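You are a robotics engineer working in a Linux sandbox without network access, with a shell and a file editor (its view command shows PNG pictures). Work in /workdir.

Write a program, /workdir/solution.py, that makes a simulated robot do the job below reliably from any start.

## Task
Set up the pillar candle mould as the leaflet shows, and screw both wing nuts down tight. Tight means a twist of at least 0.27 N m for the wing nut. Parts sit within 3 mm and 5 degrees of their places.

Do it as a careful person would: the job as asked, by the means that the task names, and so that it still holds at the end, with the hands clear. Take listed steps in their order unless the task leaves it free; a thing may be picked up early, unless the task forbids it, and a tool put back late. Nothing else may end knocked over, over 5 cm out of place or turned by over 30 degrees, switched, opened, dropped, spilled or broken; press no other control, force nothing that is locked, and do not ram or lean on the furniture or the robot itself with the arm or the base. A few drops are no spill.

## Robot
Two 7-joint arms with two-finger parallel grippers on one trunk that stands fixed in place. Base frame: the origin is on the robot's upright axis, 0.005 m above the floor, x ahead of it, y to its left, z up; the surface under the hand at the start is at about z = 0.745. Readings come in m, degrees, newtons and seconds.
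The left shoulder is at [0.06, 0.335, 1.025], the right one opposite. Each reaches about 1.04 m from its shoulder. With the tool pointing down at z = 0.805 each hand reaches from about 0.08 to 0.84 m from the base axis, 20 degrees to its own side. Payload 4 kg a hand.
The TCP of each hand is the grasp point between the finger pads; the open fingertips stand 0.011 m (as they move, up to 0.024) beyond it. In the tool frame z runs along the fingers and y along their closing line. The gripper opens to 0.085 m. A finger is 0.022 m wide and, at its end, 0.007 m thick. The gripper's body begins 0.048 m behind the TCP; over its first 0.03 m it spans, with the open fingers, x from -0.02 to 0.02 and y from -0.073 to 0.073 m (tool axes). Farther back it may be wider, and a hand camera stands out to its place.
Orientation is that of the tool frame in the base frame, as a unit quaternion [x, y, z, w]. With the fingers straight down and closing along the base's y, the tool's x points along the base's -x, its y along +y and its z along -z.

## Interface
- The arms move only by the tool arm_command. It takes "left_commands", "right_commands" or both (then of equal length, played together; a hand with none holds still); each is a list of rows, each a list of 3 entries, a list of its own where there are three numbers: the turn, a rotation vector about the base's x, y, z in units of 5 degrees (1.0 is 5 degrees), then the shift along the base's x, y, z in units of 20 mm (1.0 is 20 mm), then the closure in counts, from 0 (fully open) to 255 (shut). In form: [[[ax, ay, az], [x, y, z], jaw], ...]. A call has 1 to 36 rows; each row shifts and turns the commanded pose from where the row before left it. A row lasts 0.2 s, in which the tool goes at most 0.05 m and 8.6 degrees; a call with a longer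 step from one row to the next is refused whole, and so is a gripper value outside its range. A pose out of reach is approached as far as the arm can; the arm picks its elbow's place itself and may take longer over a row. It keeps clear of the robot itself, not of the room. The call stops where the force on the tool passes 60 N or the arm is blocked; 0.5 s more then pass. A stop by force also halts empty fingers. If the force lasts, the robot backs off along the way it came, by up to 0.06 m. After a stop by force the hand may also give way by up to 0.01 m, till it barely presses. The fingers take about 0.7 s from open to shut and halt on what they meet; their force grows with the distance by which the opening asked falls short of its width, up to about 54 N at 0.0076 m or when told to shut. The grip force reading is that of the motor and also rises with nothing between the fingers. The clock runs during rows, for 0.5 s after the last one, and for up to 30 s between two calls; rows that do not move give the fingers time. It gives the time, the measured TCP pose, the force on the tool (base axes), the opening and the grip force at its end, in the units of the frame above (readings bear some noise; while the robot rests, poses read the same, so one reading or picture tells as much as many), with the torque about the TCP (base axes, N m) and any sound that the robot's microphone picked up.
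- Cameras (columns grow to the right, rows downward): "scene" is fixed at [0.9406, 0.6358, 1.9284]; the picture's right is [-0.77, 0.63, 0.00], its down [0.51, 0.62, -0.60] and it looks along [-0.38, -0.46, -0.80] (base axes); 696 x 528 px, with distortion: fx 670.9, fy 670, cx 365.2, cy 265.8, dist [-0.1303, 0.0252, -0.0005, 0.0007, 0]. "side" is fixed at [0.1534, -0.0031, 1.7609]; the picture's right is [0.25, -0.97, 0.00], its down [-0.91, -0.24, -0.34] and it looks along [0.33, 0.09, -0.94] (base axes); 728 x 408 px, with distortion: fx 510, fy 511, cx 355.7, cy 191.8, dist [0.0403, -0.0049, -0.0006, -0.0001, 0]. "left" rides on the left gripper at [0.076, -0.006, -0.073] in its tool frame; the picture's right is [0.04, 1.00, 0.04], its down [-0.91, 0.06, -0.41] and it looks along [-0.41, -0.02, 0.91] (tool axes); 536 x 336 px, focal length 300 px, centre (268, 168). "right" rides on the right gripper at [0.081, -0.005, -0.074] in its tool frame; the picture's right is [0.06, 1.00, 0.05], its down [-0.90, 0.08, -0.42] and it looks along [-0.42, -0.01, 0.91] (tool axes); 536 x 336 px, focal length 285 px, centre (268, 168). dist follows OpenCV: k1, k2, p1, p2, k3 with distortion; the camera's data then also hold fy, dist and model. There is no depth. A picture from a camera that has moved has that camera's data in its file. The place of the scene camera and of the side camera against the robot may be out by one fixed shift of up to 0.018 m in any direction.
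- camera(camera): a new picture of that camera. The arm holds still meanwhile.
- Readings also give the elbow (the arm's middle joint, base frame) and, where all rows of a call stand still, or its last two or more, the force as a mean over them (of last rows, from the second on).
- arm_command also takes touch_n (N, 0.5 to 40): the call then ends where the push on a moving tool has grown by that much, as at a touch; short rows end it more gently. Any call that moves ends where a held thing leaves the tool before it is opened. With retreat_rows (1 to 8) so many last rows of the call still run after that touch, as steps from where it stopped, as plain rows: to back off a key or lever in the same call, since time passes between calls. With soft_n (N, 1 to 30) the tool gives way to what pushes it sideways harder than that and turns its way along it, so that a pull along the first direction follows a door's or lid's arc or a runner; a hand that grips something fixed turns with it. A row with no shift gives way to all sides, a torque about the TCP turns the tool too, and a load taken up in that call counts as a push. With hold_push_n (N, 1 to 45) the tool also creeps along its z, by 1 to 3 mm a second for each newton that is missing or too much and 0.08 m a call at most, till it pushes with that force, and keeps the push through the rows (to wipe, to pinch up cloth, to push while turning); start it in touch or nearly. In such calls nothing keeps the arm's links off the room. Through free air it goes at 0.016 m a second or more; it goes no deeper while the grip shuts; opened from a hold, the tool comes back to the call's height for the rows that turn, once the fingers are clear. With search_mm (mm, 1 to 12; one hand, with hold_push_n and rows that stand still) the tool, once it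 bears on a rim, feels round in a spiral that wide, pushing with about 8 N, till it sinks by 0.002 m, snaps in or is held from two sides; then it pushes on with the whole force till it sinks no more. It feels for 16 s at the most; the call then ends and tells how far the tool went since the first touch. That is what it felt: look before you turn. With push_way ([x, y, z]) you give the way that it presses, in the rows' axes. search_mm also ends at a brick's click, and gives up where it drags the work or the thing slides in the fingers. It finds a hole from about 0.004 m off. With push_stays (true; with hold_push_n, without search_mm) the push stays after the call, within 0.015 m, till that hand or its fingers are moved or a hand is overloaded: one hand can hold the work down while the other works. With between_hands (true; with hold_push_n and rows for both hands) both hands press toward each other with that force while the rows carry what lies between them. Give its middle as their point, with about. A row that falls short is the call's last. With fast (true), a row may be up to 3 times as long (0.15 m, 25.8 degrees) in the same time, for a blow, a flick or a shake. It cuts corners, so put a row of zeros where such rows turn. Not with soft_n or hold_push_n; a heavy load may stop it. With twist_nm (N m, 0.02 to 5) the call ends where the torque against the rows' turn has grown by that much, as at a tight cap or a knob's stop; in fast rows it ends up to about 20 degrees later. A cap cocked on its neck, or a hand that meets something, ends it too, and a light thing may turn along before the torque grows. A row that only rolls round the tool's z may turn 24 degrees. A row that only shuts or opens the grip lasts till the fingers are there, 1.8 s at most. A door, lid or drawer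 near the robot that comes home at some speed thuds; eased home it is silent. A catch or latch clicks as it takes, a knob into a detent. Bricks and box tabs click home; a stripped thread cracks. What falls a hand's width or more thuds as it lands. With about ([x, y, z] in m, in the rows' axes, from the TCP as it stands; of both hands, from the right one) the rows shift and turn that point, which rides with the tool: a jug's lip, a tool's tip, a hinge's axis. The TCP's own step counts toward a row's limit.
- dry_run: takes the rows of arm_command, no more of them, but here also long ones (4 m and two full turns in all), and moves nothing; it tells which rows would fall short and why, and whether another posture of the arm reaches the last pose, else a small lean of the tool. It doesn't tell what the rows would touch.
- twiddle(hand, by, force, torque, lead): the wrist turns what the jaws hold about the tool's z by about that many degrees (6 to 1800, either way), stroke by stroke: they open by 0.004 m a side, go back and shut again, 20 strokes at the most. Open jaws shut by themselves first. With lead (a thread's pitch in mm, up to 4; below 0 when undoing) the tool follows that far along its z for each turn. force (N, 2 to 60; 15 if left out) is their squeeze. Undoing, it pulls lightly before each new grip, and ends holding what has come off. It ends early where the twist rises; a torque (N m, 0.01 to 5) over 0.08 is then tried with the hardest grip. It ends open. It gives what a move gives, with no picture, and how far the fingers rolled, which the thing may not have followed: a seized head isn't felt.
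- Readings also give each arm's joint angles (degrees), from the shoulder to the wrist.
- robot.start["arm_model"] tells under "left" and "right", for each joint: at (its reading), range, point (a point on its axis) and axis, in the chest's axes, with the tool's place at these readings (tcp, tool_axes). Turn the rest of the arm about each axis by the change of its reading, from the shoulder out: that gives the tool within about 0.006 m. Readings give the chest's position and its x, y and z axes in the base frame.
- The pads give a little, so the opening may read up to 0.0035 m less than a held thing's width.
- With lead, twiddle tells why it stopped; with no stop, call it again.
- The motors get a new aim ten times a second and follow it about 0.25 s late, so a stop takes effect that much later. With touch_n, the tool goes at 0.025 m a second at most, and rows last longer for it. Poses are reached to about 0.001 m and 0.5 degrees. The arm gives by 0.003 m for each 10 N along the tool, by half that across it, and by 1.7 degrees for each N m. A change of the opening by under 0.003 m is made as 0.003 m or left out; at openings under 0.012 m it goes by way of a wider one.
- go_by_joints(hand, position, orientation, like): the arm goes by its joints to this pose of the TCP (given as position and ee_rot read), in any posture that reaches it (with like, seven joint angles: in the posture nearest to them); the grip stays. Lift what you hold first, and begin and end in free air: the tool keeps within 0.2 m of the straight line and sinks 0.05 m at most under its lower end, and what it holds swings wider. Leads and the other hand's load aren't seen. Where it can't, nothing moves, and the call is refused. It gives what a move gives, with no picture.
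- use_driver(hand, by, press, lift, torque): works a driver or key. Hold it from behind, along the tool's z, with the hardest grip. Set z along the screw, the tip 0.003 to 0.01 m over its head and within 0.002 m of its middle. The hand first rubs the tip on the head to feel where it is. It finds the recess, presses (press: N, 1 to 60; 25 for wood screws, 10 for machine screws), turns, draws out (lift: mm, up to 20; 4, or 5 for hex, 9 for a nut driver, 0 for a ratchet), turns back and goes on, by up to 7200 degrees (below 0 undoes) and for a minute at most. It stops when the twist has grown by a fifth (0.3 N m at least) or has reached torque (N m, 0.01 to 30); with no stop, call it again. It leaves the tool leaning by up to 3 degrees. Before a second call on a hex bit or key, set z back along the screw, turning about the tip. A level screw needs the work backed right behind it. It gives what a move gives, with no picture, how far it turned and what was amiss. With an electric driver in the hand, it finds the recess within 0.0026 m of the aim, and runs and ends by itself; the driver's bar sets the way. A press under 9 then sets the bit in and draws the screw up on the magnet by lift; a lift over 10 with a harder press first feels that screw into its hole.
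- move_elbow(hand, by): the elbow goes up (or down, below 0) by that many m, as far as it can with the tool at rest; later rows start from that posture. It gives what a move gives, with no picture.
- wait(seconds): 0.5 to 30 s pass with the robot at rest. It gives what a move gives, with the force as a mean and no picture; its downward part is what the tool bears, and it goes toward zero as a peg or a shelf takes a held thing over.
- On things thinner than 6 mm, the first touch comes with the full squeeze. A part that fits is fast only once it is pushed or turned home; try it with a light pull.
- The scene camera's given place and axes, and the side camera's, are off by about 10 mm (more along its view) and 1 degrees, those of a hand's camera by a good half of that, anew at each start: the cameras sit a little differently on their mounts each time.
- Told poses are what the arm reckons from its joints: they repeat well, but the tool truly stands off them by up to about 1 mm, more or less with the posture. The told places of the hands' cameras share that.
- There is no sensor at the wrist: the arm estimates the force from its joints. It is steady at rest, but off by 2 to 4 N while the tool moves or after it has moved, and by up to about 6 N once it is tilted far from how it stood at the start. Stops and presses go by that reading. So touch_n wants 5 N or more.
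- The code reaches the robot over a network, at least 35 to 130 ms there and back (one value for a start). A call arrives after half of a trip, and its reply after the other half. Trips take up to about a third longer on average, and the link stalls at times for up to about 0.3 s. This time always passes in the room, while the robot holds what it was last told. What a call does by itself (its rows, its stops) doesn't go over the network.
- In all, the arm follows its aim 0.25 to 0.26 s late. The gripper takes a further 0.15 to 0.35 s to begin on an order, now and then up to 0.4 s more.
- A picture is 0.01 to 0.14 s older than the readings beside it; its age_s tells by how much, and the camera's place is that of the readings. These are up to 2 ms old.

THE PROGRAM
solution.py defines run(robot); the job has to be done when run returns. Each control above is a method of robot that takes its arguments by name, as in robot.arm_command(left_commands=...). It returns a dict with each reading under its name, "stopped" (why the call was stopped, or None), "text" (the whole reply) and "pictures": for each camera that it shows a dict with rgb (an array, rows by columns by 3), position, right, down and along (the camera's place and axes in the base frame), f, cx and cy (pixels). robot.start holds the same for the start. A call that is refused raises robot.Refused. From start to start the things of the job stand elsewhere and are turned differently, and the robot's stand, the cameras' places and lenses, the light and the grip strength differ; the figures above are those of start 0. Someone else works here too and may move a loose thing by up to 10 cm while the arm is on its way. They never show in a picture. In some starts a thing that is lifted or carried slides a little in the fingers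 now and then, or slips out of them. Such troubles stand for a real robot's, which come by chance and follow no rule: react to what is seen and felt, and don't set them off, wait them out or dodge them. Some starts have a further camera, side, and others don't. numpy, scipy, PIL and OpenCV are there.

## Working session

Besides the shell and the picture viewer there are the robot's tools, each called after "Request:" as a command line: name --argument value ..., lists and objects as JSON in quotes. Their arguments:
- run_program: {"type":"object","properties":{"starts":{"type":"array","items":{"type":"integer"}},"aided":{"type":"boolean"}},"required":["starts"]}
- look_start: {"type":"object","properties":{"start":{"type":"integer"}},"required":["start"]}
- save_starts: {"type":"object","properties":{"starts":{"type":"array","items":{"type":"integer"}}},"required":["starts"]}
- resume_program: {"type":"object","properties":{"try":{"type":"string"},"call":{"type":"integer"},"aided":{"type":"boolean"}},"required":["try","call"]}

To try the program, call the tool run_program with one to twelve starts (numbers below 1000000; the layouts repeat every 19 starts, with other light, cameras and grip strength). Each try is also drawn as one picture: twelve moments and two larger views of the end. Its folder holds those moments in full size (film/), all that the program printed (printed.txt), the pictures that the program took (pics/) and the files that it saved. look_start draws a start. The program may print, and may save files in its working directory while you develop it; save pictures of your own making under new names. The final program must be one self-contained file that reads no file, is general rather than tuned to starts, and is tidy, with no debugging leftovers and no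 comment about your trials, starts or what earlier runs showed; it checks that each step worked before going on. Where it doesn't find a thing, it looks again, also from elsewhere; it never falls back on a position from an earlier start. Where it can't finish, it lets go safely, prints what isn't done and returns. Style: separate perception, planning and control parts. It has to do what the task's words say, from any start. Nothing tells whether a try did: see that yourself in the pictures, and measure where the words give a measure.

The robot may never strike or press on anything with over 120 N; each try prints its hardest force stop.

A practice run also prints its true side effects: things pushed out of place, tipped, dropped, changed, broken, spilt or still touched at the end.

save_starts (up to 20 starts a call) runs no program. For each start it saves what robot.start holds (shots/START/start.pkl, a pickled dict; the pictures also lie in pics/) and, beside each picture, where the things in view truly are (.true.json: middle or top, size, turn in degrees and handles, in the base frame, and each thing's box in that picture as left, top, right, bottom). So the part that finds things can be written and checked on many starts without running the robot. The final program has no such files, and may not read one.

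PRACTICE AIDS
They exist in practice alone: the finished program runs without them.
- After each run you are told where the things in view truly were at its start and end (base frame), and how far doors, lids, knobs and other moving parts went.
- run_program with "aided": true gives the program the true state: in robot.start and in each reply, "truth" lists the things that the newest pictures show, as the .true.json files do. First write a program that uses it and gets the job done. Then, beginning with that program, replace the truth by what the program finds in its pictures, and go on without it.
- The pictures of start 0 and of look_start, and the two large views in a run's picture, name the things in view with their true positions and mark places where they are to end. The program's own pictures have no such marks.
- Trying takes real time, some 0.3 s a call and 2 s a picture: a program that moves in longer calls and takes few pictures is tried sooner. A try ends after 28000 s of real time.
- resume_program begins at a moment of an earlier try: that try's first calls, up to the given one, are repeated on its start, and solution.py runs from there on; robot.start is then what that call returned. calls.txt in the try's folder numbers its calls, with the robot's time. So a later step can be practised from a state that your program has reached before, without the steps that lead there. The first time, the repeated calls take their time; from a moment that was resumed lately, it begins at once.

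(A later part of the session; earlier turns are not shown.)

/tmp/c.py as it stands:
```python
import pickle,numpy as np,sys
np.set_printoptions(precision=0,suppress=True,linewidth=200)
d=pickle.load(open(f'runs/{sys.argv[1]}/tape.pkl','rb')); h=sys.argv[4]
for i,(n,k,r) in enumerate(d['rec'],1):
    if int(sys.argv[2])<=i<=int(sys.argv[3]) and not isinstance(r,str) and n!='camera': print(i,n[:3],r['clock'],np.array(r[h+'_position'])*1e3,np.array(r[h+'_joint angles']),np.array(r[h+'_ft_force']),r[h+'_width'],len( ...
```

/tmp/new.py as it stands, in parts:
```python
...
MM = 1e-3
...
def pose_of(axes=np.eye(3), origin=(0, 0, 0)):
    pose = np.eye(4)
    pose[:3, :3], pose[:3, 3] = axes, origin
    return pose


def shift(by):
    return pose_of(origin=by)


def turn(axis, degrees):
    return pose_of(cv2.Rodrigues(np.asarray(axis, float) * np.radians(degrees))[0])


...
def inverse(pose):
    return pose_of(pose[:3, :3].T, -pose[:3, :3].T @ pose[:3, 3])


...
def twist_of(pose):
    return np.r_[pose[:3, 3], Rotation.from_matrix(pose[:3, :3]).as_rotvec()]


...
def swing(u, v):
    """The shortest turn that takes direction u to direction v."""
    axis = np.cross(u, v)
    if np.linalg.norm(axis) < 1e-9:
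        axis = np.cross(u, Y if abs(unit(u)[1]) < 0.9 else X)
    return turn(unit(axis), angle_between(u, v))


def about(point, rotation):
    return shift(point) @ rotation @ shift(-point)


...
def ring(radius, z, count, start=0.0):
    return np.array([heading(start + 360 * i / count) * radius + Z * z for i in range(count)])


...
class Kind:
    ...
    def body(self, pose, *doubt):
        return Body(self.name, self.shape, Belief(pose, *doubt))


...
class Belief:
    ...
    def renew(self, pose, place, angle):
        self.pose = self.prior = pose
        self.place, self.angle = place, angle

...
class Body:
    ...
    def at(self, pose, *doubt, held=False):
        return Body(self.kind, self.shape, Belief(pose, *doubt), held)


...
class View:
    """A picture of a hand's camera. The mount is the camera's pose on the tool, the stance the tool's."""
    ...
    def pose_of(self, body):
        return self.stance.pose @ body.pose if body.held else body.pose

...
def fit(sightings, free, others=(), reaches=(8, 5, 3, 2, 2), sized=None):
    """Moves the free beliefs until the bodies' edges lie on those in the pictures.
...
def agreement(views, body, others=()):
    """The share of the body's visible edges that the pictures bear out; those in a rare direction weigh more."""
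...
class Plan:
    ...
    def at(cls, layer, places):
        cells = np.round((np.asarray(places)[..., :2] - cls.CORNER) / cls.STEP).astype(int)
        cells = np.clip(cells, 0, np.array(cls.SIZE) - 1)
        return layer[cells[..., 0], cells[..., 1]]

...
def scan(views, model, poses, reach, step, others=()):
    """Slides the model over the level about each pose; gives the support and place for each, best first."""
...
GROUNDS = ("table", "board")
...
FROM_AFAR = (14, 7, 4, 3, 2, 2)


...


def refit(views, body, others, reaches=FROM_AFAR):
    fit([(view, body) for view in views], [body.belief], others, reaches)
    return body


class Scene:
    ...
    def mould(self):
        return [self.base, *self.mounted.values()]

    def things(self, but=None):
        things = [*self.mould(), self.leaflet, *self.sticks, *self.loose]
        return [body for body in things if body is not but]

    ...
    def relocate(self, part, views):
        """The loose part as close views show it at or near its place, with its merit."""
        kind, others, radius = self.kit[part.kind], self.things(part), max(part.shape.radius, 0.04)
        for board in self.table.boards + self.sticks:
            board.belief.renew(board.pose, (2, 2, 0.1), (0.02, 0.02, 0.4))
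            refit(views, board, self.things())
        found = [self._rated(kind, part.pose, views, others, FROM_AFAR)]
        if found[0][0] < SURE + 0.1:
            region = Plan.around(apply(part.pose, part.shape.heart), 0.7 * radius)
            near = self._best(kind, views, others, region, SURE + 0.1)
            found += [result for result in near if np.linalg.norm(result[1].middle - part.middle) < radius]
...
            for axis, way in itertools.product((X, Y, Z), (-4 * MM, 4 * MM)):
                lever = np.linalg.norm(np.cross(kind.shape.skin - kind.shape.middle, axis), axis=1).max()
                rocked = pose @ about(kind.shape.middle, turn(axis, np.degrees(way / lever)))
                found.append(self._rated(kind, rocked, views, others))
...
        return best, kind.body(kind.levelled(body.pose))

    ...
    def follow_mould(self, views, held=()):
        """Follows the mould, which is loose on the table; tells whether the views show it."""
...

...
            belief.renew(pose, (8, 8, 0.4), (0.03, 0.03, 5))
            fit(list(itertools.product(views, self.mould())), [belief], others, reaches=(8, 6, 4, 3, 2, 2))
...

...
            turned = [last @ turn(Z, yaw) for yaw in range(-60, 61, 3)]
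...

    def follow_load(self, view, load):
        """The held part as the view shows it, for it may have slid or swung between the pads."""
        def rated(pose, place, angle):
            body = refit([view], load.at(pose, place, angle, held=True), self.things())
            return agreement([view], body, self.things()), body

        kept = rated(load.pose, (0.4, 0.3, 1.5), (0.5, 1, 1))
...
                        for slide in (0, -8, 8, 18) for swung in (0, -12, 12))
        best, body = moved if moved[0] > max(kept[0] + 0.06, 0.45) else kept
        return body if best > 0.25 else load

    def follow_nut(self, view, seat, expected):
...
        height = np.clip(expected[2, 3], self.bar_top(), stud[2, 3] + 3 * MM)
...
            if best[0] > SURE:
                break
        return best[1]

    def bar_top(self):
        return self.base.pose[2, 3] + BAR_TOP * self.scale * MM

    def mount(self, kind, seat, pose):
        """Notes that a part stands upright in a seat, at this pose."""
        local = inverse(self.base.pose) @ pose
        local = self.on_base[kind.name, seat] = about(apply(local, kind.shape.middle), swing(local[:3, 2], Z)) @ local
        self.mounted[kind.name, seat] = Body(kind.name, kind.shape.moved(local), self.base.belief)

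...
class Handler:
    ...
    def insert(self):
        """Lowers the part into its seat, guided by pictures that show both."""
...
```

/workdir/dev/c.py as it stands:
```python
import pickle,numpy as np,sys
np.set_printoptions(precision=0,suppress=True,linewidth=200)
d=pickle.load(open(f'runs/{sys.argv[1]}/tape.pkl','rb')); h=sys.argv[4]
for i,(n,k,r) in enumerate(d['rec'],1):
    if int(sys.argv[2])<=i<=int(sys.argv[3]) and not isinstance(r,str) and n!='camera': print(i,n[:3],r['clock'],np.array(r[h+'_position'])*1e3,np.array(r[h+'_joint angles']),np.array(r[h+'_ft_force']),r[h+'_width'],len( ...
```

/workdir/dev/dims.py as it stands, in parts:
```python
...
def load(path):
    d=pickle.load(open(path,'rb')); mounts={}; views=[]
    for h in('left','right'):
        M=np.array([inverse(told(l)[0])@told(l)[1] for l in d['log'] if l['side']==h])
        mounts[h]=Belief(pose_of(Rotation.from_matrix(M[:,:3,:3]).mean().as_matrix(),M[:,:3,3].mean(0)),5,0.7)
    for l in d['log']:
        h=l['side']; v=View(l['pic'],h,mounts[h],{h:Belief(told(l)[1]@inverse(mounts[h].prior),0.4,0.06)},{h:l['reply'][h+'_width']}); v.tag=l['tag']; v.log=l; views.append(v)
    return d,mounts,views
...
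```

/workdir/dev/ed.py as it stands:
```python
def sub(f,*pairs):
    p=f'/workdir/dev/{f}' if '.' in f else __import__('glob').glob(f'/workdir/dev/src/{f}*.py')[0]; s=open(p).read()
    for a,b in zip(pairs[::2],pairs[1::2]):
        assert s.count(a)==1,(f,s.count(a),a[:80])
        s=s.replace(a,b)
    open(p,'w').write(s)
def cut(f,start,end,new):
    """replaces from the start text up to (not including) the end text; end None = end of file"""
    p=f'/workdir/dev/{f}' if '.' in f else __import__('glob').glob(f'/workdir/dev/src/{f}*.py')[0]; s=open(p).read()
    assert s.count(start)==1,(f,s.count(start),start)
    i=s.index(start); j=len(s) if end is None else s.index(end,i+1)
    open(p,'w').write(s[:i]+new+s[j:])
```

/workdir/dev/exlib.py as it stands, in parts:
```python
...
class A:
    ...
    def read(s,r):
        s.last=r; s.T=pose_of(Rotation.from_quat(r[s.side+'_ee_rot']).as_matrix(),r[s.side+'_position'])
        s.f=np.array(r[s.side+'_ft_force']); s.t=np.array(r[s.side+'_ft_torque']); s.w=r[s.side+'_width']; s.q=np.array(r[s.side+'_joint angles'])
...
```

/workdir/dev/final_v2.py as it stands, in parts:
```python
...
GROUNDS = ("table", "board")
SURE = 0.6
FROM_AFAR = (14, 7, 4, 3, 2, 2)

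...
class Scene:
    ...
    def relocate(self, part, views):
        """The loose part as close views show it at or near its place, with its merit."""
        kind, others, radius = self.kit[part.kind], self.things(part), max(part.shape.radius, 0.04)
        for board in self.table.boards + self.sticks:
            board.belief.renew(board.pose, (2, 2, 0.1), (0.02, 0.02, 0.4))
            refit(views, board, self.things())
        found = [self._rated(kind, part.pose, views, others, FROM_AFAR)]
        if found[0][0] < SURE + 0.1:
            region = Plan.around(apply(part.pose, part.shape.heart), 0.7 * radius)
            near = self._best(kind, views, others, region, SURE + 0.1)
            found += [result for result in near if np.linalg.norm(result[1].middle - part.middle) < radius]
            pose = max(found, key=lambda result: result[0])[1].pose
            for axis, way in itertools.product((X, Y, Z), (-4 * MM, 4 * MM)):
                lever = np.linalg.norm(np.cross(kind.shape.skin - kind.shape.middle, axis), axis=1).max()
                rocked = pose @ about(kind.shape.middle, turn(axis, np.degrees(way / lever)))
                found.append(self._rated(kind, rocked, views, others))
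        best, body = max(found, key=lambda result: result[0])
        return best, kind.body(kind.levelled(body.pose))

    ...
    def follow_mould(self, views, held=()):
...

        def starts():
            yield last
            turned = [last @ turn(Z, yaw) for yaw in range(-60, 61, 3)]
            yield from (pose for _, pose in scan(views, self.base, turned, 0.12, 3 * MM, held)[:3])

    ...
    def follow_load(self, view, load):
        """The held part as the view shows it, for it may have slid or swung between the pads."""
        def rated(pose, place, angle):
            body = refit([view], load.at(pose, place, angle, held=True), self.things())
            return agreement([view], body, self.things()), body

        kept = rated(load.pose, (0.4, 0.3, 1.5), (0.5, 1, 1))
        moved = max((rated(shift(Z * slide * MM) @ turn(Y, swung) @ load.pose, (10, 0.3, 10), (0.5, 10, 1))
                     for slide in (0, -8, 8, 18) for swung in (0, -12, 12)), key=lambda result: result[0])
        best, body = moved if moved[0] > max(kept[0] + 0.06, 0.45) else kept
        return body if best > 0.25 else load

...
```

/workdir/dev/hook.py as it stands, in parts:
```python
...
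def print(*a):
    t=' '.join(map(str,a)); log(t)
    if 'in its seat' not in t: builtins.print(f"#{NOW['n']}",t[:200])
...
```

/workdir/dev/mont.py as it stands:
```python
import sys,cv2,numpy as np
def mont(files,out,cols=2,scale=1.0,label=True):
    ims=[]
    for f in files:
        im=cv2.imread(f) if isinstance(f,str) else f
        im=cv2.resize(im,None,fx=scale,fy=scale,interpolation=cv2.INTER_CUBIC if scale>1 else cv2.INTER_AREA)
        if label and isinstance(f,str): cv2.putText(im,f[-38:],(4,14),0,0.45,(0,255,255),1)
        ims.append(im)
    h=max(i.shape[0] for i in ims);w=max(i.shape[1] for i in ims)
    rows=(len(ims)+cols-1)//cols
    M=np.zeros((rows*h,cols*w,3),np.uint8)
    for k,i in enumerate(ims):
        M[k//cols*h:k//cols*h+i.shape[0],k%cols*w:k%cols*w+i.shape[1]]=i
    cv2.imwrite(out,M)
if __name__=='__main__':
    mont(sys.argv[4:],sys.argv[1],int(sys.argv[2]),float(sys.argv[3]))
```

```bash
cd /workdir; export OMP_NUM_THREADS=1 OPENBLAS_NUM_THREADS=1; cat > dev/gripbench.py <<'E'
"""gripbench.py SOLUTION [patch]: follow_mould + follow_nut on recorded screwing views, from disturbed priors"""
import sys,glob,pickle,time
sys.modules['sol']=type(sys)('sol'); G=sys.modules['sol'].__dict__
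exec(compile(open(sys.argv[1]).read(),'sol','exec'),G)
if len(sys.argv)>2: exec(open(sys.argv[2]).read(),G)
globals().update({k:v for k,v in G.items() if not k.startswith('__')})
np.set_printoptions(precision=1,suppress=True); rng=np.random.default_rng(0); R=[]; t0=time.process_time()
for f in sorted(glob.glob('/tmp/snap/*.pkl')):
    s,view,seat,exp,nut,truth=pickle.load(open(f,'rb')); base=s.base.pose; out=[]
    for _ in range(4):
        D=shift(np.r_[rng.normal(0,2,2),0]*MM)@about(nut[:3,3],turn(Z,rng.normal(0,1)))
        s.base.belief.pose=D@base; e=shift(Z*rng.normal(0,.8)*MM)@D@nut@turn(Z,rng.normal(0,2)); s.mount(s.kit['nut'],seat,e)
        ok=s.follow_mould([view]); p=s.follow_nut(view,seat,e)
        t=twist_of(inverse(nut)@p); yaw=(np.degrees(t[5])+90)%180-90
        r=[np.linalg.norm((s.base.pose@inverse(base)@nut-nut)[:2,3])/MM,np.linalg.norm(t[:2])/MM,abs(t[2])/MM,abs(yaw),not ok]; R.append(r)
        if r[1]>1.5 or r[3]>5: out.append(np.array(r))
    if out: print(f[10:-4],*out)
R=np.array(R); print(len(R),'base>1.5',(R[:,0]>1.5).sum(),'nut>1.5',(R[:,1]>1.5).sum(),'z>1.5',(R[:,2]>1.5).sum(),'yaw>5',(R[:,3]>5).sum(),'yaw>15',(R[:,3]>15).sum(),'unseen',R[:,4].sum(),'median',np.median(R,axis=0).round(2).tolist(),f'{(time.process_time()-t0)/len(R):.2f}s')
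E
cat > /tmp/e.py <<'E'
from ed import *
cut('d4','''        def starts():
            yield last''','''    def follow_load''','''        def rated(pose):
            belief.renew(pose, (8, 8, 0.4), (0.03, 0.03, 5))
            fit(list(itertools.product(views, self.mould())), [belief], others, reaches=(8, 6, 4, 3, 2, 2))
            return agreement(views, self.base, others), belief.pose

        best = rated(last)
        if best[0] < SURE:
            best = best_of([best] + [rated(shift(way) @ last) for way in ring(4 * MM, 0, 6)])
        if best[0] < GLIMPSED:
            turned = [last @ turn(Z, yaw) for yaw in range(-60, 61, 3)]
            best = best_of(rated(pose) for _, pose in scan(views, self.base, turned, 0.12, 3 * MM, held)[:3])
        belief.pose = best[1] if best[0] >= GLIMPSED else last
        return best[0] >= GLIMPSED

''')
sub('d4','SURE = 0.6\n','SURE, GLIMPSED = 0.6, 0.35\n','''def refit(views''','''def best_of(rated):
    return max(rated, key=lambda pair: pair[0])


def refit(views''',
'pose = max(found, key=lambda result: result[0])[1].pose','pose = best_of(found)[1].pose',
'best, body = max(found, key=lambda result: result[0])','best, body = best_of(found)',
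'''        moved = max((rated(shift(Z * slide * MM) @ turn(Y, swung) @ load.pose, (10, 0.3, 10), (0.5, 10, 1))
                     for slide in (0, -8, 8, 18) for swung in (0, -12, 12)), key=lambda result: result[0])''',
'''        moved = best_of(rated(shift(Z * slide * MM) @ turn(Y, swung) @ load.pose, (10, 0.3, 10), (0.5, 10, 1))
                        for slide in (0, -8, 8, 18) for swung in (0, -12, 12))''')
cut('d4','    def follow_nut','    def bar_top','''    def follow_nut(self, view, seat, expected):
        """The pose of the nut on a stud; the expected one, unless the view shows it clearly."""
        kind, others = self.kit["nut"], self.things(self.mounted["nut", seat])
        stud = self.base.pose @ kind.seats[seat]
        height = np.clip(expected[2, 3], self.bar_top(), stud[2, 3] + 3 * MM)
        poses = [pose_of((swing(expected[:3, 2], Z) @ expected)[:3, :3], [*at[:2, 3], height]) for at in (stud, expected)]
        best = 0.45, poses[-1]
        for yaw, pose in itertools.product(sorted(range(-90, 90, 15), key=abs), poses):
            nut = refit([view], kind.body(pose @ turn(Z, yaw), (0.4, 0.4, 1), (0.1, 0.1, 10)), others, (7, 4, 3, 2, 2))
            best = best_of([best, (agreement([view], nut, others), nut.pose)])
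            if best[0] > SURE:
                break
        return best[1]

''')
E
cd dev; PYTHONPATH=. python3 /tmp/e.py; cd ..; cat dev/src/*.py > /tmp/new.py; (python3 dev/gripbench.py dev/final_v2.py > /tmp/b_old.txt &  python3 dev/gripbench.py /tmp/new.py > /tmp/b_new.txt; wait); tail -25 /tmp/b_old.txt; echo; tail -30 /tmp/b_new.txt
```

```text
041_start102_706 [2.8 3.4 0.9 0.3 0. ]
041_start109_395 [2.6 2.6 0.2 8.3 0. ]
041_start109_413 [2.5 2.7 0.4 8.4 0. ]
041_start109_574 [ 3.2  3.2  0.7 11.9  0. ]
041_start118_428 [3.  3.1 0.1 9.3 0. ]
041_start37_345 [14.1 14.3  0.1  0.1  0. ]
041_start94_348 [3.2 3.5 1.4 0.7 0. ]
041_start94_366 [2.9 3.4 0.5 0.6 0. ] [3.1 3.4 0.2 0.6 0. ]
041_start94_451 [3.7 3.5 1.  0.7 0. ]
045_start133_562 [4.4 4.5 1.5 1.1 1. ]
045_start133_580 [4.3 4.  0.1 3.3 1. ]
045_start133_641 [ 3.9  3.3  0.9 13.   1. ]
416 base>1.5 15 nut>1.5 13 z>1.5 0 yaw>5 5 yaw>15 0 unseen 3.0 median [0.1, 0.13, 0.18, 0.01, 0.0] 0.12s

416 base>1.5 4 nut>1.5 0 z>1.5 0 yaw>5 0 yaw>15 0 unseen 0.0 median [0.09, 0.13, 0.18, 0.01, 0.0] 0.18s
```

```bash
cd /workdir; export OMP_NUM_THREADS=1 OPENBLAS_NUM_THREADS=1; sed 's/turn(Z,rng.normal(0,2))/turn(Z,rng.uniform(-90,90))/; s/range(4)/range(2)/' dev/gripbench.py > /tmp/gb2.py; python3 /tmp/gb2.py /tmp/new.py > /tmp/b2.txt &
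cat > /tmp/p129.py <<'E'
import sys,glob,pickle,json
sys.modules['sol']=type(sys)('sol'); G=sys.modules['sol'].__dict__
exec(compile(open(sys.argv[1]).read(),'sol','exec'),G); globals().update({k:v for k,v in G.items() if not k.startswith('__')})
np.set_printoptions(precision=1,suppress=True); rng=np.random.default_rng(0)
f=[f for f in sorted(glob.glob('/tmp/snap/045_start129_*')) if int(f[-7:-4])>465][0]
s,v0,seat,exp,nut,truth=pickle.load(open(f,'rb')); base=s.base.pose
p=json.load(open('runs/042_start129/pics/552_right.json')); p['rgb']=cv2.imread('runs/042_start129/pics/552_right.png')[...,::-1].copy()
view=View(p,v0.mount,0.0495); nut=pose_of(turn(Z,35)[:3,:3],[0.519,-0.0062,nut[2,3]]); R=[]
for _ in range(60):
    D=shift(np.r_[rng.normal(0,1.5,2),0]*MM)@about(nut[:3,3],turn(Z,rng.normal(0,1)))
    s.base.belief.pose=D@base; e=shift(Z*rng.normal(0,1.2)*MM)@D@nut@turn(Z,rng.normal(0,2)); s.mount(s.kit['nut'],seat,e)
    ok=s.follow_mould([view]); q=s.follow_nut(view,seat,e); t=twist_of(inverse(nut)@q)
    R.append([np.linalg.norm(t[:2])/MM,(np.degrees(t[5])+90)%180-90,100*agreement([view],s.kit['nut'].body(q),s.things(s.mounted['nut',seat])),100*agreement([view],s.base,s.things()),t[2]/MM,(e-nut)[2,3]/MM])
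R=np.array(R); print(sys.argv[1],np.median(R,axis=0)); print(R[(R[:,0]>1.7)|(abs(R[:,1])>5)])
E
python3 /tmp/p129.py dev/final_v2.py; python3 /tmp/p129.py /tmp/new.py; wait; tail /tmp/b2.txt
```

```text
dev/final_v2.py [ 6.9 -0.3 52.7 47.4 -0.9 -0.6]
[[ 7.5 -0.3 50.8 47.6  0.7  0.1]
 [ 5.7 -0.3 63.2 56.3 -2.5 -0.8]
 [ 6.1 -0.3 59.6 51.6 -1.6 -0.3]
 [ 7.7 -0.4 48.5 47.   1.1  0.5]
 [ 6.3 -0.1 57.2 42.8 -0.9  0.4]
 [ 9.1  9.1 37.7 41.9 -1.7 -0.5]
 [ 9.4  9.3 37.6 39.5 -1.   0.6]
 [ 8.6 -3.1 36.7 39.3  1.5  0.9]
 [ 6.6 -0.2 55.8 44.5 -0.5  0.9]
 [ 7.7 -0.4 48.  47.1  1.3  2.2]
 [ 7.2 -0.4 51.7 46.5  0.5  0.8]
 [ 8.  -0.3 44.1 48.4  0.3 -1.4]
 [ 7.   2.5 44.2 48.5 -0.8 -0.6]
 [ 6.8 -0.4 54.6 48.3 -0.3  0.8]
 [ 5.7 -0.2 62.9 50.5 -2.4 -0.7]
 [ 7.6 -2.1 43.3 44.9  0.1  0.1]
 [ 6.7 -1.7 49.6 50.  -1.3 -1.3]
 [ 5.6 -0.2 64.  50.2 -2.7 -0.9]
 [ 5.6 -0.2 63.4 47.4 -2.6 -0.9]
 [ 5.5 -0.3 65.  58.1 -3.  -1.6]
 [ 6.6 -0.4 57.2 48.1 -0.8 -1.3]
 [ 6.3 -0.4 59.3 50.3 -1.8 -2.7]
 [ 9.8  0.4 34.1 41.2 -1.1  0.2]
 [ 7.8 -0.4 47.9 47.5  1.3  1. ]
 [ 5.3 -0.2 66.5 52.9 -3.4 -1.7]
 [ 8.8  8.4 37.3 44.9 -1.9 -0.7]
 [ 9.8  0.2 31.8 39.1  0.2  1.6]
 [ 7.1 -0.4 52.  46.6 -0.4 -2.8]
 [ 9.4  9.3 37.9 40.1 -1.1  0.5]
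 [ 7.8 -0.4 48.7 48.1  0.8 -1. ]
 [ 5.7 -0.2 62.  47.5 -2.2 -0.6]
 [ 6.7 -0.4 56.3 46.8 -0.6 -1.4]
 [ 7.6  7.3 35.6 46.9 -0.5 -0.3]
 [ 7.6 -0.3 49.1 47.3  1.1  2. ]
 [ 9.8  0.4 33.9 40.2 -0.9  0.4]
 [ 8.4  8.9 35.7 44.9 -3.  -2.3]
 [ 6.1 -0.3 59.6 47.6 -1.5 -0.2]
 [ 6.3 -0.3 57.8 46.2 -1.1  0.4]
 [ 6.1 -0.3 59.3 47.  -1.4 -0.1]
 [ 5.7 -0.2 61.9 44.5 -2.2 -0.6]
 [ 7.9 -0.4 46.6 47.9  1.5  0.9]
 [ 5.7 -0.2 62.3 44.2 -2.3 -0.6]
 [ 6.4 -0.3 56.9 45.  -0.8  0.7]
 [ 5.7 -0.2 63.3 54.1 -2.5 -1. ]
 [ 6.9 -0.3 53.9 45.7  0.1  0.8]
 [ 5.9 -0.3 61.  52.3 -1.9 -0.6]
 [ 7.5 -0.4 49.4 47.2  1.   1.9]
 [ 5.2 -0.2 67.7 58.9 -3.8 -3.7]
 [ 6.8 -1.1 52.3 48.5 -0.7 -0.6]
 [ 7.  -0.4 53.2 46.1 -0.  -0.4]
 [ 5.4 -0.2 64.7 47.4 -2.9 -1.1]
 [ 6.5 -0.5 56.9 48.9 -0.9 -1. ]
 [ 8.  -0.1 46.1 48.6  1.1 -0.4]
 [ 7.4 -0.3 51.1 47.7  0.2 -1.7]
 [ 5.7 -0.3 63.3 53.1 -2.4 -1.6]
 [ 5.2 -0.2 66.6 49.2 -3.4 -1.5]
 [ 6.6 -0.5 56.4 48.6 -0.8 -0.6]
 [ 8.8  8.5 37.3 45.6 -2.  -0.8]
 [ 9.6  9.1 37.5 36.1 -0.9  0.9]
 [ 7.7 -0.3 46.2 47.8  0.1 -1.5]]
/tmp/new.py [ 5.4 -0.2 58.9 47.7 -1.9 -0.6]
[[ 5.7 -0.3 63.2 56.2 -2.5 -0.8]
 [ 5.8 -0.3 61.3 55.1 -2.1 -0.3]
 [ 6.3 -0.1 57.5 42.7 -1.   0.4]
 [ 5.8 -0.2 62.  45.9 -2.1 -0.5]
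 [ 5.4 -0.2 63.4 51.5 -2.8  0.6]
 [ 6.6 -0.2 55.5 44.5 -0.4  0.9]
 [ 2.2  4.6 13.9 57.7  2.2  2.2]
 [ 1.9 -2.6  8.8 36.2  0.8  0.8]
 [ 5.4 -0.2 65.2 53.1 -3.  -1.4]
 [ 1.9  2.4 11.4 48.5 -0.6 -0.6]
 [ 5.9 -0.4 60.3 57.6 -1.8  0.8]
 [ 5.7 -0.2 62.7 50.9 -2.4 -0.7]
 [ 2.2  4.9 11.  37.8  0.1  0.1]
 [ 5.5 -0.2 64.7 55.8 -2.9 -1.3]
 [ 5.6 -0.2 63.7 51.1 -2.6 -0.9]
 [ 5.6 -0.2 63.5 47.5 -2.6 -0.9]
 [ 5.5 -0.3 65.1 58.  -3.  -1.6]
 [ 5.3 -0.2 65.5 47.8 -3.2 -1.3]
 [ 2.2  1.4 14.3 36.3 -2.7 -2.7]
 [ 5.5 -0.2 62.5 47.6 -2.5  0.2]
 [ 2.4  3.1 13.4 50.9  1.   1. ]
 [ 5.3 -0.2 66.5 52.9 -3.4 -1.7]
 [ 2.4 -1.8 12.1 37.7 -0.7 -0.7]
 [ 4.9 -0.1 69.2 46.8 -4.4 -2.8]
 [ 6.4 -0.2 57.3 43.9 -0.9  0.5]
 [ 2.9  2.1  8.9 36.6 -1.  -1. ]
 [ 5.7 -0.2 62.3 47.8 -2.2 -0.6]
 [ 5.4 -0.3 65.6 59.2 -3.2 -1.4]
 [ 6.  -0.3 60.5 49.5 -1.7 -0.3]
 [ 6.3 -0.1 57.4 43.5 -1.   0.4]
 [ 2.2  0.5 11.8 36.2 -2.3 -2.3]
 [ 3.5  0.5 16.7 36.1 -0.1 -0.1]
 [ 3.1  0.6  6.8 37.2 -0.6 -0.6]
 [ 5.6 -0.2 62.5 45.9 -2.4 -0.6]
 [ 5.5 -0.2 63.2 54.8 -2.7  0.7]
 [ 5.6 -0.2 64.  52.2 -2.7 -1. ]
 [ 3.  -1.6  9.7 36.6  0.8  0.8]
 [ 5.8 -0.3 61.2 52.8 -2.1 -0.6]
 [ 7.5 -0.4 49.4 47.2  1.   1.9]
 [ 5.2 -0.2 67.7 58.9 -3.8 -3.7]
 [ 2.   4.4 14.7 37.3 -0.6 -0.6]
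 [ 7.  -0.4 53.2 46.1 -0.  -0.4]
 [ 5.6 -0.2 63.8 51.6 -2.7 -1. ]
 [ 5.7 -0.2 62.  48.9 -2.3 -0.4]
 [ 7.4 -0.3 51.1 47.7  0.2 -1.7]
 [ 5.4 -0.2 65.4 55.9 -3.1 -1.6]
 [ 5.2 -0.2 66.6 49.4 -3.4 -1.5]
 [ 5.3 -0.2 65.6 47.7 -3.2 -0.6]
 [ 5.6 -0.2 63.  46.2 -2.6 -0.8]
 [ 2.8 -1.3 15.5 36.1  0.9  0.9]
 [ 5.2 -0.2 66.6 48.7 -3.4 -1.5]]
208 base>1.5 2 nut>1.5 0 z>1.5 1 yaw>5 0 yaw>15 0 unseen 0.0 median [0.08, 0.11, 0.16, 0.01, 0.0] 0.29s
```

```bash
cd /workdir; export OMP_NUM_THREADS=1 OPENBLAS_NUM_THREADS=1; cat runs/042_start129/pics/000_right.json; echo; cat runs/045_start129/pics/000_right.json; echo; ls /tmp/snap | grep 129 | tr '\n' ' '; python3 - <<'E'
import cv2,numpy as np
a,b=(cv2.imread(f'/workdir/runs/{r}_start129/pics/000_right.png').astype(float) for r in ('042','045'))
print(abs(a-b).mean(), cv2.phaseCorrelate(a.mean(2),b.mean(2)))
E
```

```text
{"position": [0.4157, -0.3234, 1.1362], "right": [0.0601, 0.998, 0.0199], "down": [0.8871, -0.0625, 0.4574], "along": [0.4577, -0.0099, -0.889], "f": 279.5, "cx": 268.0, "cy": 168.0, "age_s": 0.031}
{"position": [0.4157, -0.3234, 1.1362], "right": [0.0601, 0.998, 0.0199], "down": [0.8871, -0.0625, 0.4574], "along": [0.4577, -0.0099, -0.889], "f": 279.5, "cx": 268.0, "cy": 168.0, "age_s": 0.031}
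045_start129_302.pkl 045_start129_320.pkl 045_start129_338.pkl 045_start129_356.pkl 045_start129_374.pkl 045_start129_396.pkl 045_start129_483.pkl 045_start129_501.pkl 045_start129_519.pkl 045_start129_537.pkl 045_start129_555.pkl 045_start129_587.pkl 0.0 ((0.0, 0.0), 1.0)
```

```bash
cd /workdir; ls runs/045_start129/pics/*.png | tail -17 | head -5; for f in $(ls runs/045_start129/pics/*.json | tail -16 | head -4) runs/042_start129/pics/{545,552,561}_right.json; do echo $f $(cut -c1-170 $f); done; python3 dev/c.py 045_start129 465 480 right 2>&1 | cut -c1-200; python3 dev/mont.py view/c129.png 3 0.8 $(ls runs/045_start129/pics/*.png | tail -14 | head -3) runs/042_start129/pics/{545,552,561}_right.png
```

```text
runs/045_start129/pics/493_right.png
runs/045_start129/pics/498_right.png
runs/045_start129/pics/505_left.png
runs/045_start129/pics/511_left.png
runs/045_start129/pics/516_left.png
runs/045_start129/pics/498_right.json {"position": [0.5764, -0.0616, 0.8782], "right": [0.835, -0.5118, 0.2019], "down": [-0.4949, -0.5385, 0.682], "along": [-0.2403, -0.6694, -0.703], "f": 279.5, "cx": 268.0
runs/045_start129/pics/505_left.json {"position": [0.4712, -0.1957, 0.8896], "right": [-0.8713, 0.4848, -0.076], "down": [0.4179, 0.8141, 0.4034], "along": [0.2575, 0.3197, -0.9119], "f": 291.3, "cx": 268.0,
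runs/045_start129/pics/511_left.json {"position": [0.4716, -0.1961, 1.0218], "right": [-0.8716, 0.4839, -0.0784], "down": [0.4164, 0.8151, 0.4026], "along": [0.2587, 0.3182, -0.9121], "f": 291.3, "cx": 268.0
runs/045_start129/pics/516_left.json {"position": [0.5596, 0.0624, 1.0026], "right": [0.8126, -0.5773, -0.0793], "down": [-0.5041, -0.7646, 0.4015], "along": [-0.2924, -0.2863, -0.9124], "f": 291.3, "cx": 26
runs/042_start129/pics/545_right.json {"position": [0.4716, 0.0618, 1.0024], "right": [0.8455, 0.5337, 0.0177], "down": [0.4679, -0.7562, 0.4573], "along": [0.2574, -0.3784, -0.8892], "f": 279.5, "cx": 268.0,
runs/042_start129/pics/552_right.json {"position": [0.5849, 0.0417, 0.9938], "right": [0.5343, -0.8451, 0.0174], "down": [-0.7572, -0.4694, 0.4541], "along": [-0.3756, -0.2558, -0.8908], "f": 279.5, "cx": 268
runs/042_start129/pics/561_right.json {"position": [0.4717, 0.0626, 1.0023], "right": [0.8452, 0.5341, 0.018], "down": [0.4681, -0.7562, 0.4571], "along": [0.2578, -0.3781, -0.8892], "f": 279.5, "cx": 268.0,
Traceback (most recent call last):
  File "/workdir/dev/c.py", line 5, in <module>
    if int(sys.argv[2])<=i<=int(sys.argv[3]) and not isinstance(r,str) and n!='camera': print(i,n[:3],r['clock'],np.array(r[h+'_position'])*1e3,np.array(r[h+'_joint angles']),np.array(r[h+'_ft_force']
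                                                                                                                                                                                                        
KeyError: 'right_commands'
```

View /workdir/view/c129.png

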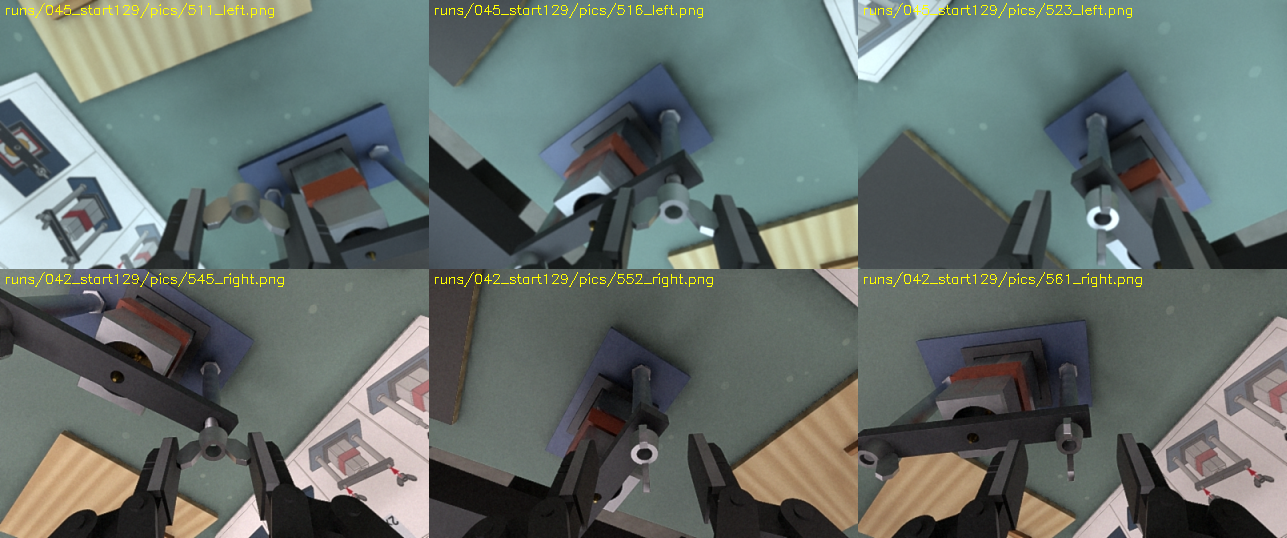

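```bash
cd /workdir; export OMP_NUM_THREADS=1 OPENBLAS_NUM_THREADS=1; grep plan runs/045_start129/ov/log.txt | tail -4 | cut -c1-100; sed -i "s#^view=View(p,v0.mount#v0=pickle.load(open('/tmp/snap/045_start129_302.pkl','rb'))[1]\nview=View(p,v0.mount#" /tmp/p129.py; python3 /tmp/p129.py dev/final_v2.py | head -20 &  python3 /tmp/p129.py /tmp/new.py > /tmp/o.txt; wait; head -20 /tmp/o.txt
```

```text
#247 381s plan right w39.5 lean 46>42 seat None to [492.4 -348.2 772.2] t26 4s
#277 429s plan right w39.5 lean 0>0 seat 1 to [392.9 -6.5 887.6] t0 0s
#420 658s plan right w39.5 lean 37>57 seat None to [505.6 -124.2 760.7] t26 5s
#450 714s plan left w39.5 lean 0>0 seat 0 to [517.2 -5.5 887.9] t0 0s
dev/final_v2.py [ 0.8  0.4 70.6 65.4  0.8 -0.6]
[[ 1.7  0.6 65.9 48.5 -0.3  0.1]
 [ 3.8  0.9 54.8 41.6 -2.9 -2.7]
 [ 1.1 30.  37.8 66.   0.  -2.8]
 [ 1.9  0.7 64.8 40.3 -0.5 -0.1]]
/tmp/new.py [ 0.8  0.4 70.7 65.5  0.9 -0.6]
[[ 2.6  3.6 16.8 66.  -2.8 -2.8]
 [ 3.2 -3.2 24.4 65.9 -3.7 -3.7]]
```

```bash
cd /workdir; export OMP_NUM_THREADS=1 OPENBLAS_NUM_THREADS=1; cat > /tmp/e.py <<'E'
from ed import *
cut('d4','    def follow_nut','    def bar_top','''    def follow_nut(self, view, seat, expected):
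        """The pose of the nut on a stud: as the view shows it or, if it doesn't do so clearly, as expected."""
        kind, others = self.kit["nut"], self.things(self.mounted["nut", seat])
        stud = self.base.pose @ kind.seats[seat]
        height = np.clip(expected[2, 3], self.bar_top(), stud[2, 3] + 3 * MM)
        expected = pose_of((swing(expected[:3, 2], Z) @ expected)[:3, :3], [*expected[:2, 3], height])
        on_stud = [pose_of(expected[:3, :3], [*stud[:2, 3], height + lift * MM]) for lift in (0, 3, -3)]
        best = 0.45, expected
        for yaw, pose in itertools.product(sorted(range(-90, 90, 15), key=abs), [*on_stud, expected]):
            nut = kind.body(pose @ turn(Z, yaw), (0.4, 0.4, 1), (0.1, 0.1, 10))
            refit([view], nut, others, (7, 4, 3, 2, 2))
            best = best_of([best, (agreement([view], nut, others), nut.pose)])
            if best[0] > SURE:
                break
        return best[1]

''')
E
cd dev; PYTHONPATH=. python3 /tmp/e.py; cd ..; cat dev/src/*.py > /tmp/new.py; sed -i 's/rng.normal(0,.8)/rng.normal(0,1.5)/' dev/gripbench.py /tmp/gb2.py; (python3 dev/gripbench.py /tmp/new.py > /tmp/b_new.txt & (python3 /tmp/p129.py /tmp/new.py; python3 /tmp/gb2.py /tmp/new.py) > /tmp/o.txt; wait); tail /tmp/b_new.txt; cat /tmp/o.txt | head -30; sed -n 110,175p dev/src/d3_find.py
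```

```text
416 base>1.5 3 nut>1.5 0 z>1.5 0 yaw>5 0 yaw>15 0 unseen 0.0 median [0.1, 0.2, 0.28, 0.01, 0.0] 0.16s
/tmp/new.py [ 0.8  0.4 70.7 65.5  0.9 -0.6]
[]
208 base>1.5 1 nut>1.5 0 z>1.5 0 yaw>5 0 yaw>15 0 unseen 0.0 median [0.09, 0.18, 0.26, 0.02, 0.0] 0.36s
        near = cv2.dilate(cv2.morphologyEx(flat, cv2.MORPH_OPEN, disc(2)), disc((6 * MM + above / 2) / Plan.STEP)) > 0
        odd += near
        seen += near | Plan.laid_flat(view, unknown, table.height + above)
    return odd > 0.55 * seen


def overlap(views, body, table, others):
    """How well the body's silhouette matches what is odd at and about it, from 0 to 1."""
    both = either = 0
    for view in views:
        free = unknown_pixels(view, tuple(other for other in others if other is not body), 3)
        margin = min(30, 0.015 * view.focal / view.project(body.middle)[1])
        own, odd = view.silhouette([body]) & free, oddities(view, table) & view.silhouette([body], margin) & free
        both, either = both + (own & odd).sum(), either + (own | odd).sum()
    return both / (either + 20)


def unhidden(views, body, others):
    """The share of the body's edges that the other bodies leave in sight."""
    shown, whole = (sum(len(view.outline(body, hiding)[0]) for view in views) for hiding in (others, ()))
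    return shown / (whole + 10)


def plausible(views, body, table, others):
    """Whether the body rests on something and is neither mostly hidden, sunk into anything nor a known part."""
    solids = [table.slab, *table.boards, *others]
    return (unhidden(views, body, others) > 0.35 and touches(body.shape, body.pose, solids, 6 * MM)
            and not touches(body.shape, body.pose, solids, -5 * MM)
            and all(np.linalg.norm(body.middle - other.middle) > 6 * MM for other in others if other.kind == body.kind))


def merit(views, body, table, others):
    """How surely the body is there, from 0 to 1."""
    evidence = 0.7 * agreement(views, body, others) + 0.3 * overlap(views, body, table, others)
    return evidence if plausible(views, body, table, others) else evidence / 2


def search(kind, lie, views, table, others, region, ledges=()):
    """Candidates for a part that lies this way with its heart over the region of the plan, as (merit, body).

    With ledges, which are heights, it is sought on the mould's base rather than on the table or a board.
    """
    tile, model, heart, rough = 0.04, kind.body(None), apply(kind.resting(lie), kind.shape.heart), []
    rest, above = shift(-heart * [1, 1, 0]) @ kind.resting(lie), heart[2] + BOARD * MM / 2
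    known = [body for body in others if not (ledges and body.kind == "base")]
    places = Plan.places(np.argwhere(region & unexplained(views, table, above, known)))
    radius = np.linalg.norm(apply(rest, kind.shape.skin)[:, :2], axis=1).max()
    period = min([apart(same, np.eye(4))[1] for same in kind.symmetries[1:]
                  if tilt_of(rest @ same @ inverse(rest)) < 1], default=360)
    for place in np.unique(np.round(places / tile), axis=0) * tile:
        middle = np.r_[place, table.height + above]
        near = sorted((view for view in views if view.shows(middle + ring(tile / 2, 0, 4), [view.fingers]).all()),
                      key=lambda view: np.linalg.norm(view.pose[:3, 3] - middle))[:2]
        grounds = ledges or {table.ground(middle + corner) for corner in ring(tile * 0.7, 0, 8)}
        for ground in grounds if near else ():
            poses = [shift([*place, ground]) @ turn(Z, yaw) @ rest
                     for yaw in np.arange(0, period, np.degrees(6 * MM / radius))]
            rough += scan(near, model, poses, tile / 2 + MM, 2.5 * MM, known)[:1]
    found = []
    for _, pose in sorted(rough, key=lambda result: -result[0])[:12]:
        body = kind.body(pose, (20, 20, 3), 15)
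        fit([(view, body) for view in views], [body.belief], others, reaches=(5, 3, 2, 2))
        found.append((merit(views, body, table, others), body))
    return found
```

```bash
cd /workdir; python3 - <<'E'
import glob,json,os
calls=[l.split() for l in open('runs/042_start133/calls.txt') if 'camera' in l]
pics=[f for f in sorted(glob.glob('runs/042_start133/pics/*.json'),key=lambda f:int(os.path.basename(f).split('_')[0])) if '/000_' not in f]
print(len(calls),len(pics))
import numpy as np
out=[]
for c,f in zip(calls,pics):
    p=json.load(open(f)); P=np.array(p['position']); a=np.array(p['along']); t=P+a*(0.78-P[2])/a[2]
    if 280<float(c[1])<1800 and np.linalg.norm(t[:2]-[.545,-.05])<.1: out.append(f"{os.path.basename(f)[:-5]}@{float(c[1]):.0f}/{np.linalg.norm(P-t):.2f}")
print(' '.join(out))
E
```

```text
261 261
204_left@290/0.33 207_left@297/0.34 231_left@330/0.33 235_left@333/0.34 246_left@369/0.21 252_left@386/0.22 260_left@418/0.34 264_left@422/0.33 267_left@436/0.33 270_left@440/0.34 274_left@453/0.33 277_left@457/0.34 302_right@514/0.31 305_right@519/0.33 325_right@566/0.22 331_right@571/0.20 336_right@582/0.23 341_right@598/0.19 346_right@610/0.31 349_right@615/0.34 352_right@628/0.34 355_right@632/0.31 359_right@650/0.31 362_right@653/0.34 383_left@703/0.34 447_left@846/0.19 452_left@852/0.17 457_left@869/0.16 460_left@884/0.18 466_left@903/0.34 469_left@907/0.34 472_left@925/0.34 475_left@929/0.34 478_left@946/0.34 482_left@949/0.34 509_left@1017/0.33 568_left@1164/0.18 573_left@1170/0.18 579_left@1184/0.16 582_left@1198/0.18 587_left@1215/0.34 590_left@1219/0.34 593_left@1236/0.34 597_left@1240/0.34 600_left@1260/0.33 603_left@1263/0.31 629_left@1331/0.33 687_left@1478/0.24 695_left@1497/0.20 698_left@1511/0.21 702_left@1526/0.31 705_left@1531/0.34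 708_left@1547/0.34 711_left@1551/0.33 715_left@1568/0.33 718_left@1572/0.34 747_left@1648/0.34 773_left@1718/0.21 783_right@1742/0.20 789_right@1752/0.31 794_right@1761/0.17 803_right@1772/0.21 806_right@1775/0.22
```

```bash
cd /workdir; python3 - <<'E'
import cv2,json,numpy as np,sys
sys.path.insert(0,'dev'); from mont import mont
ims=[]
for n in '231_left 235_left 246_left 252_left 302_right 305_right 325_right 331_right 747_left 773_left 783_right 803_right'.split():
    p=json.load(open(f'runs/042_start133/pics/{n}.json')); im=cv2.imread(f'runs/042_start133/pics/{n}.png')
    d=np.array([.543,-.05,.80])-p['position']; z=d@p['along']; c=np.array([d@p['right'],d@p['down']])/z*p['f']+[268,168]; k=320/(0.22*p['f']/z)
    im=cv2.warpAffine(im,np.c_[np.eye(2)*k,160-c*k],(320,320),flags=cv2.INTER_CUBIC); cv2.putText(im,n,(4,14),0,.5,(0,255,255)); ims.append(im)
mont(ims,'view/h133.png',4)
E
```

```text
(no output)
```

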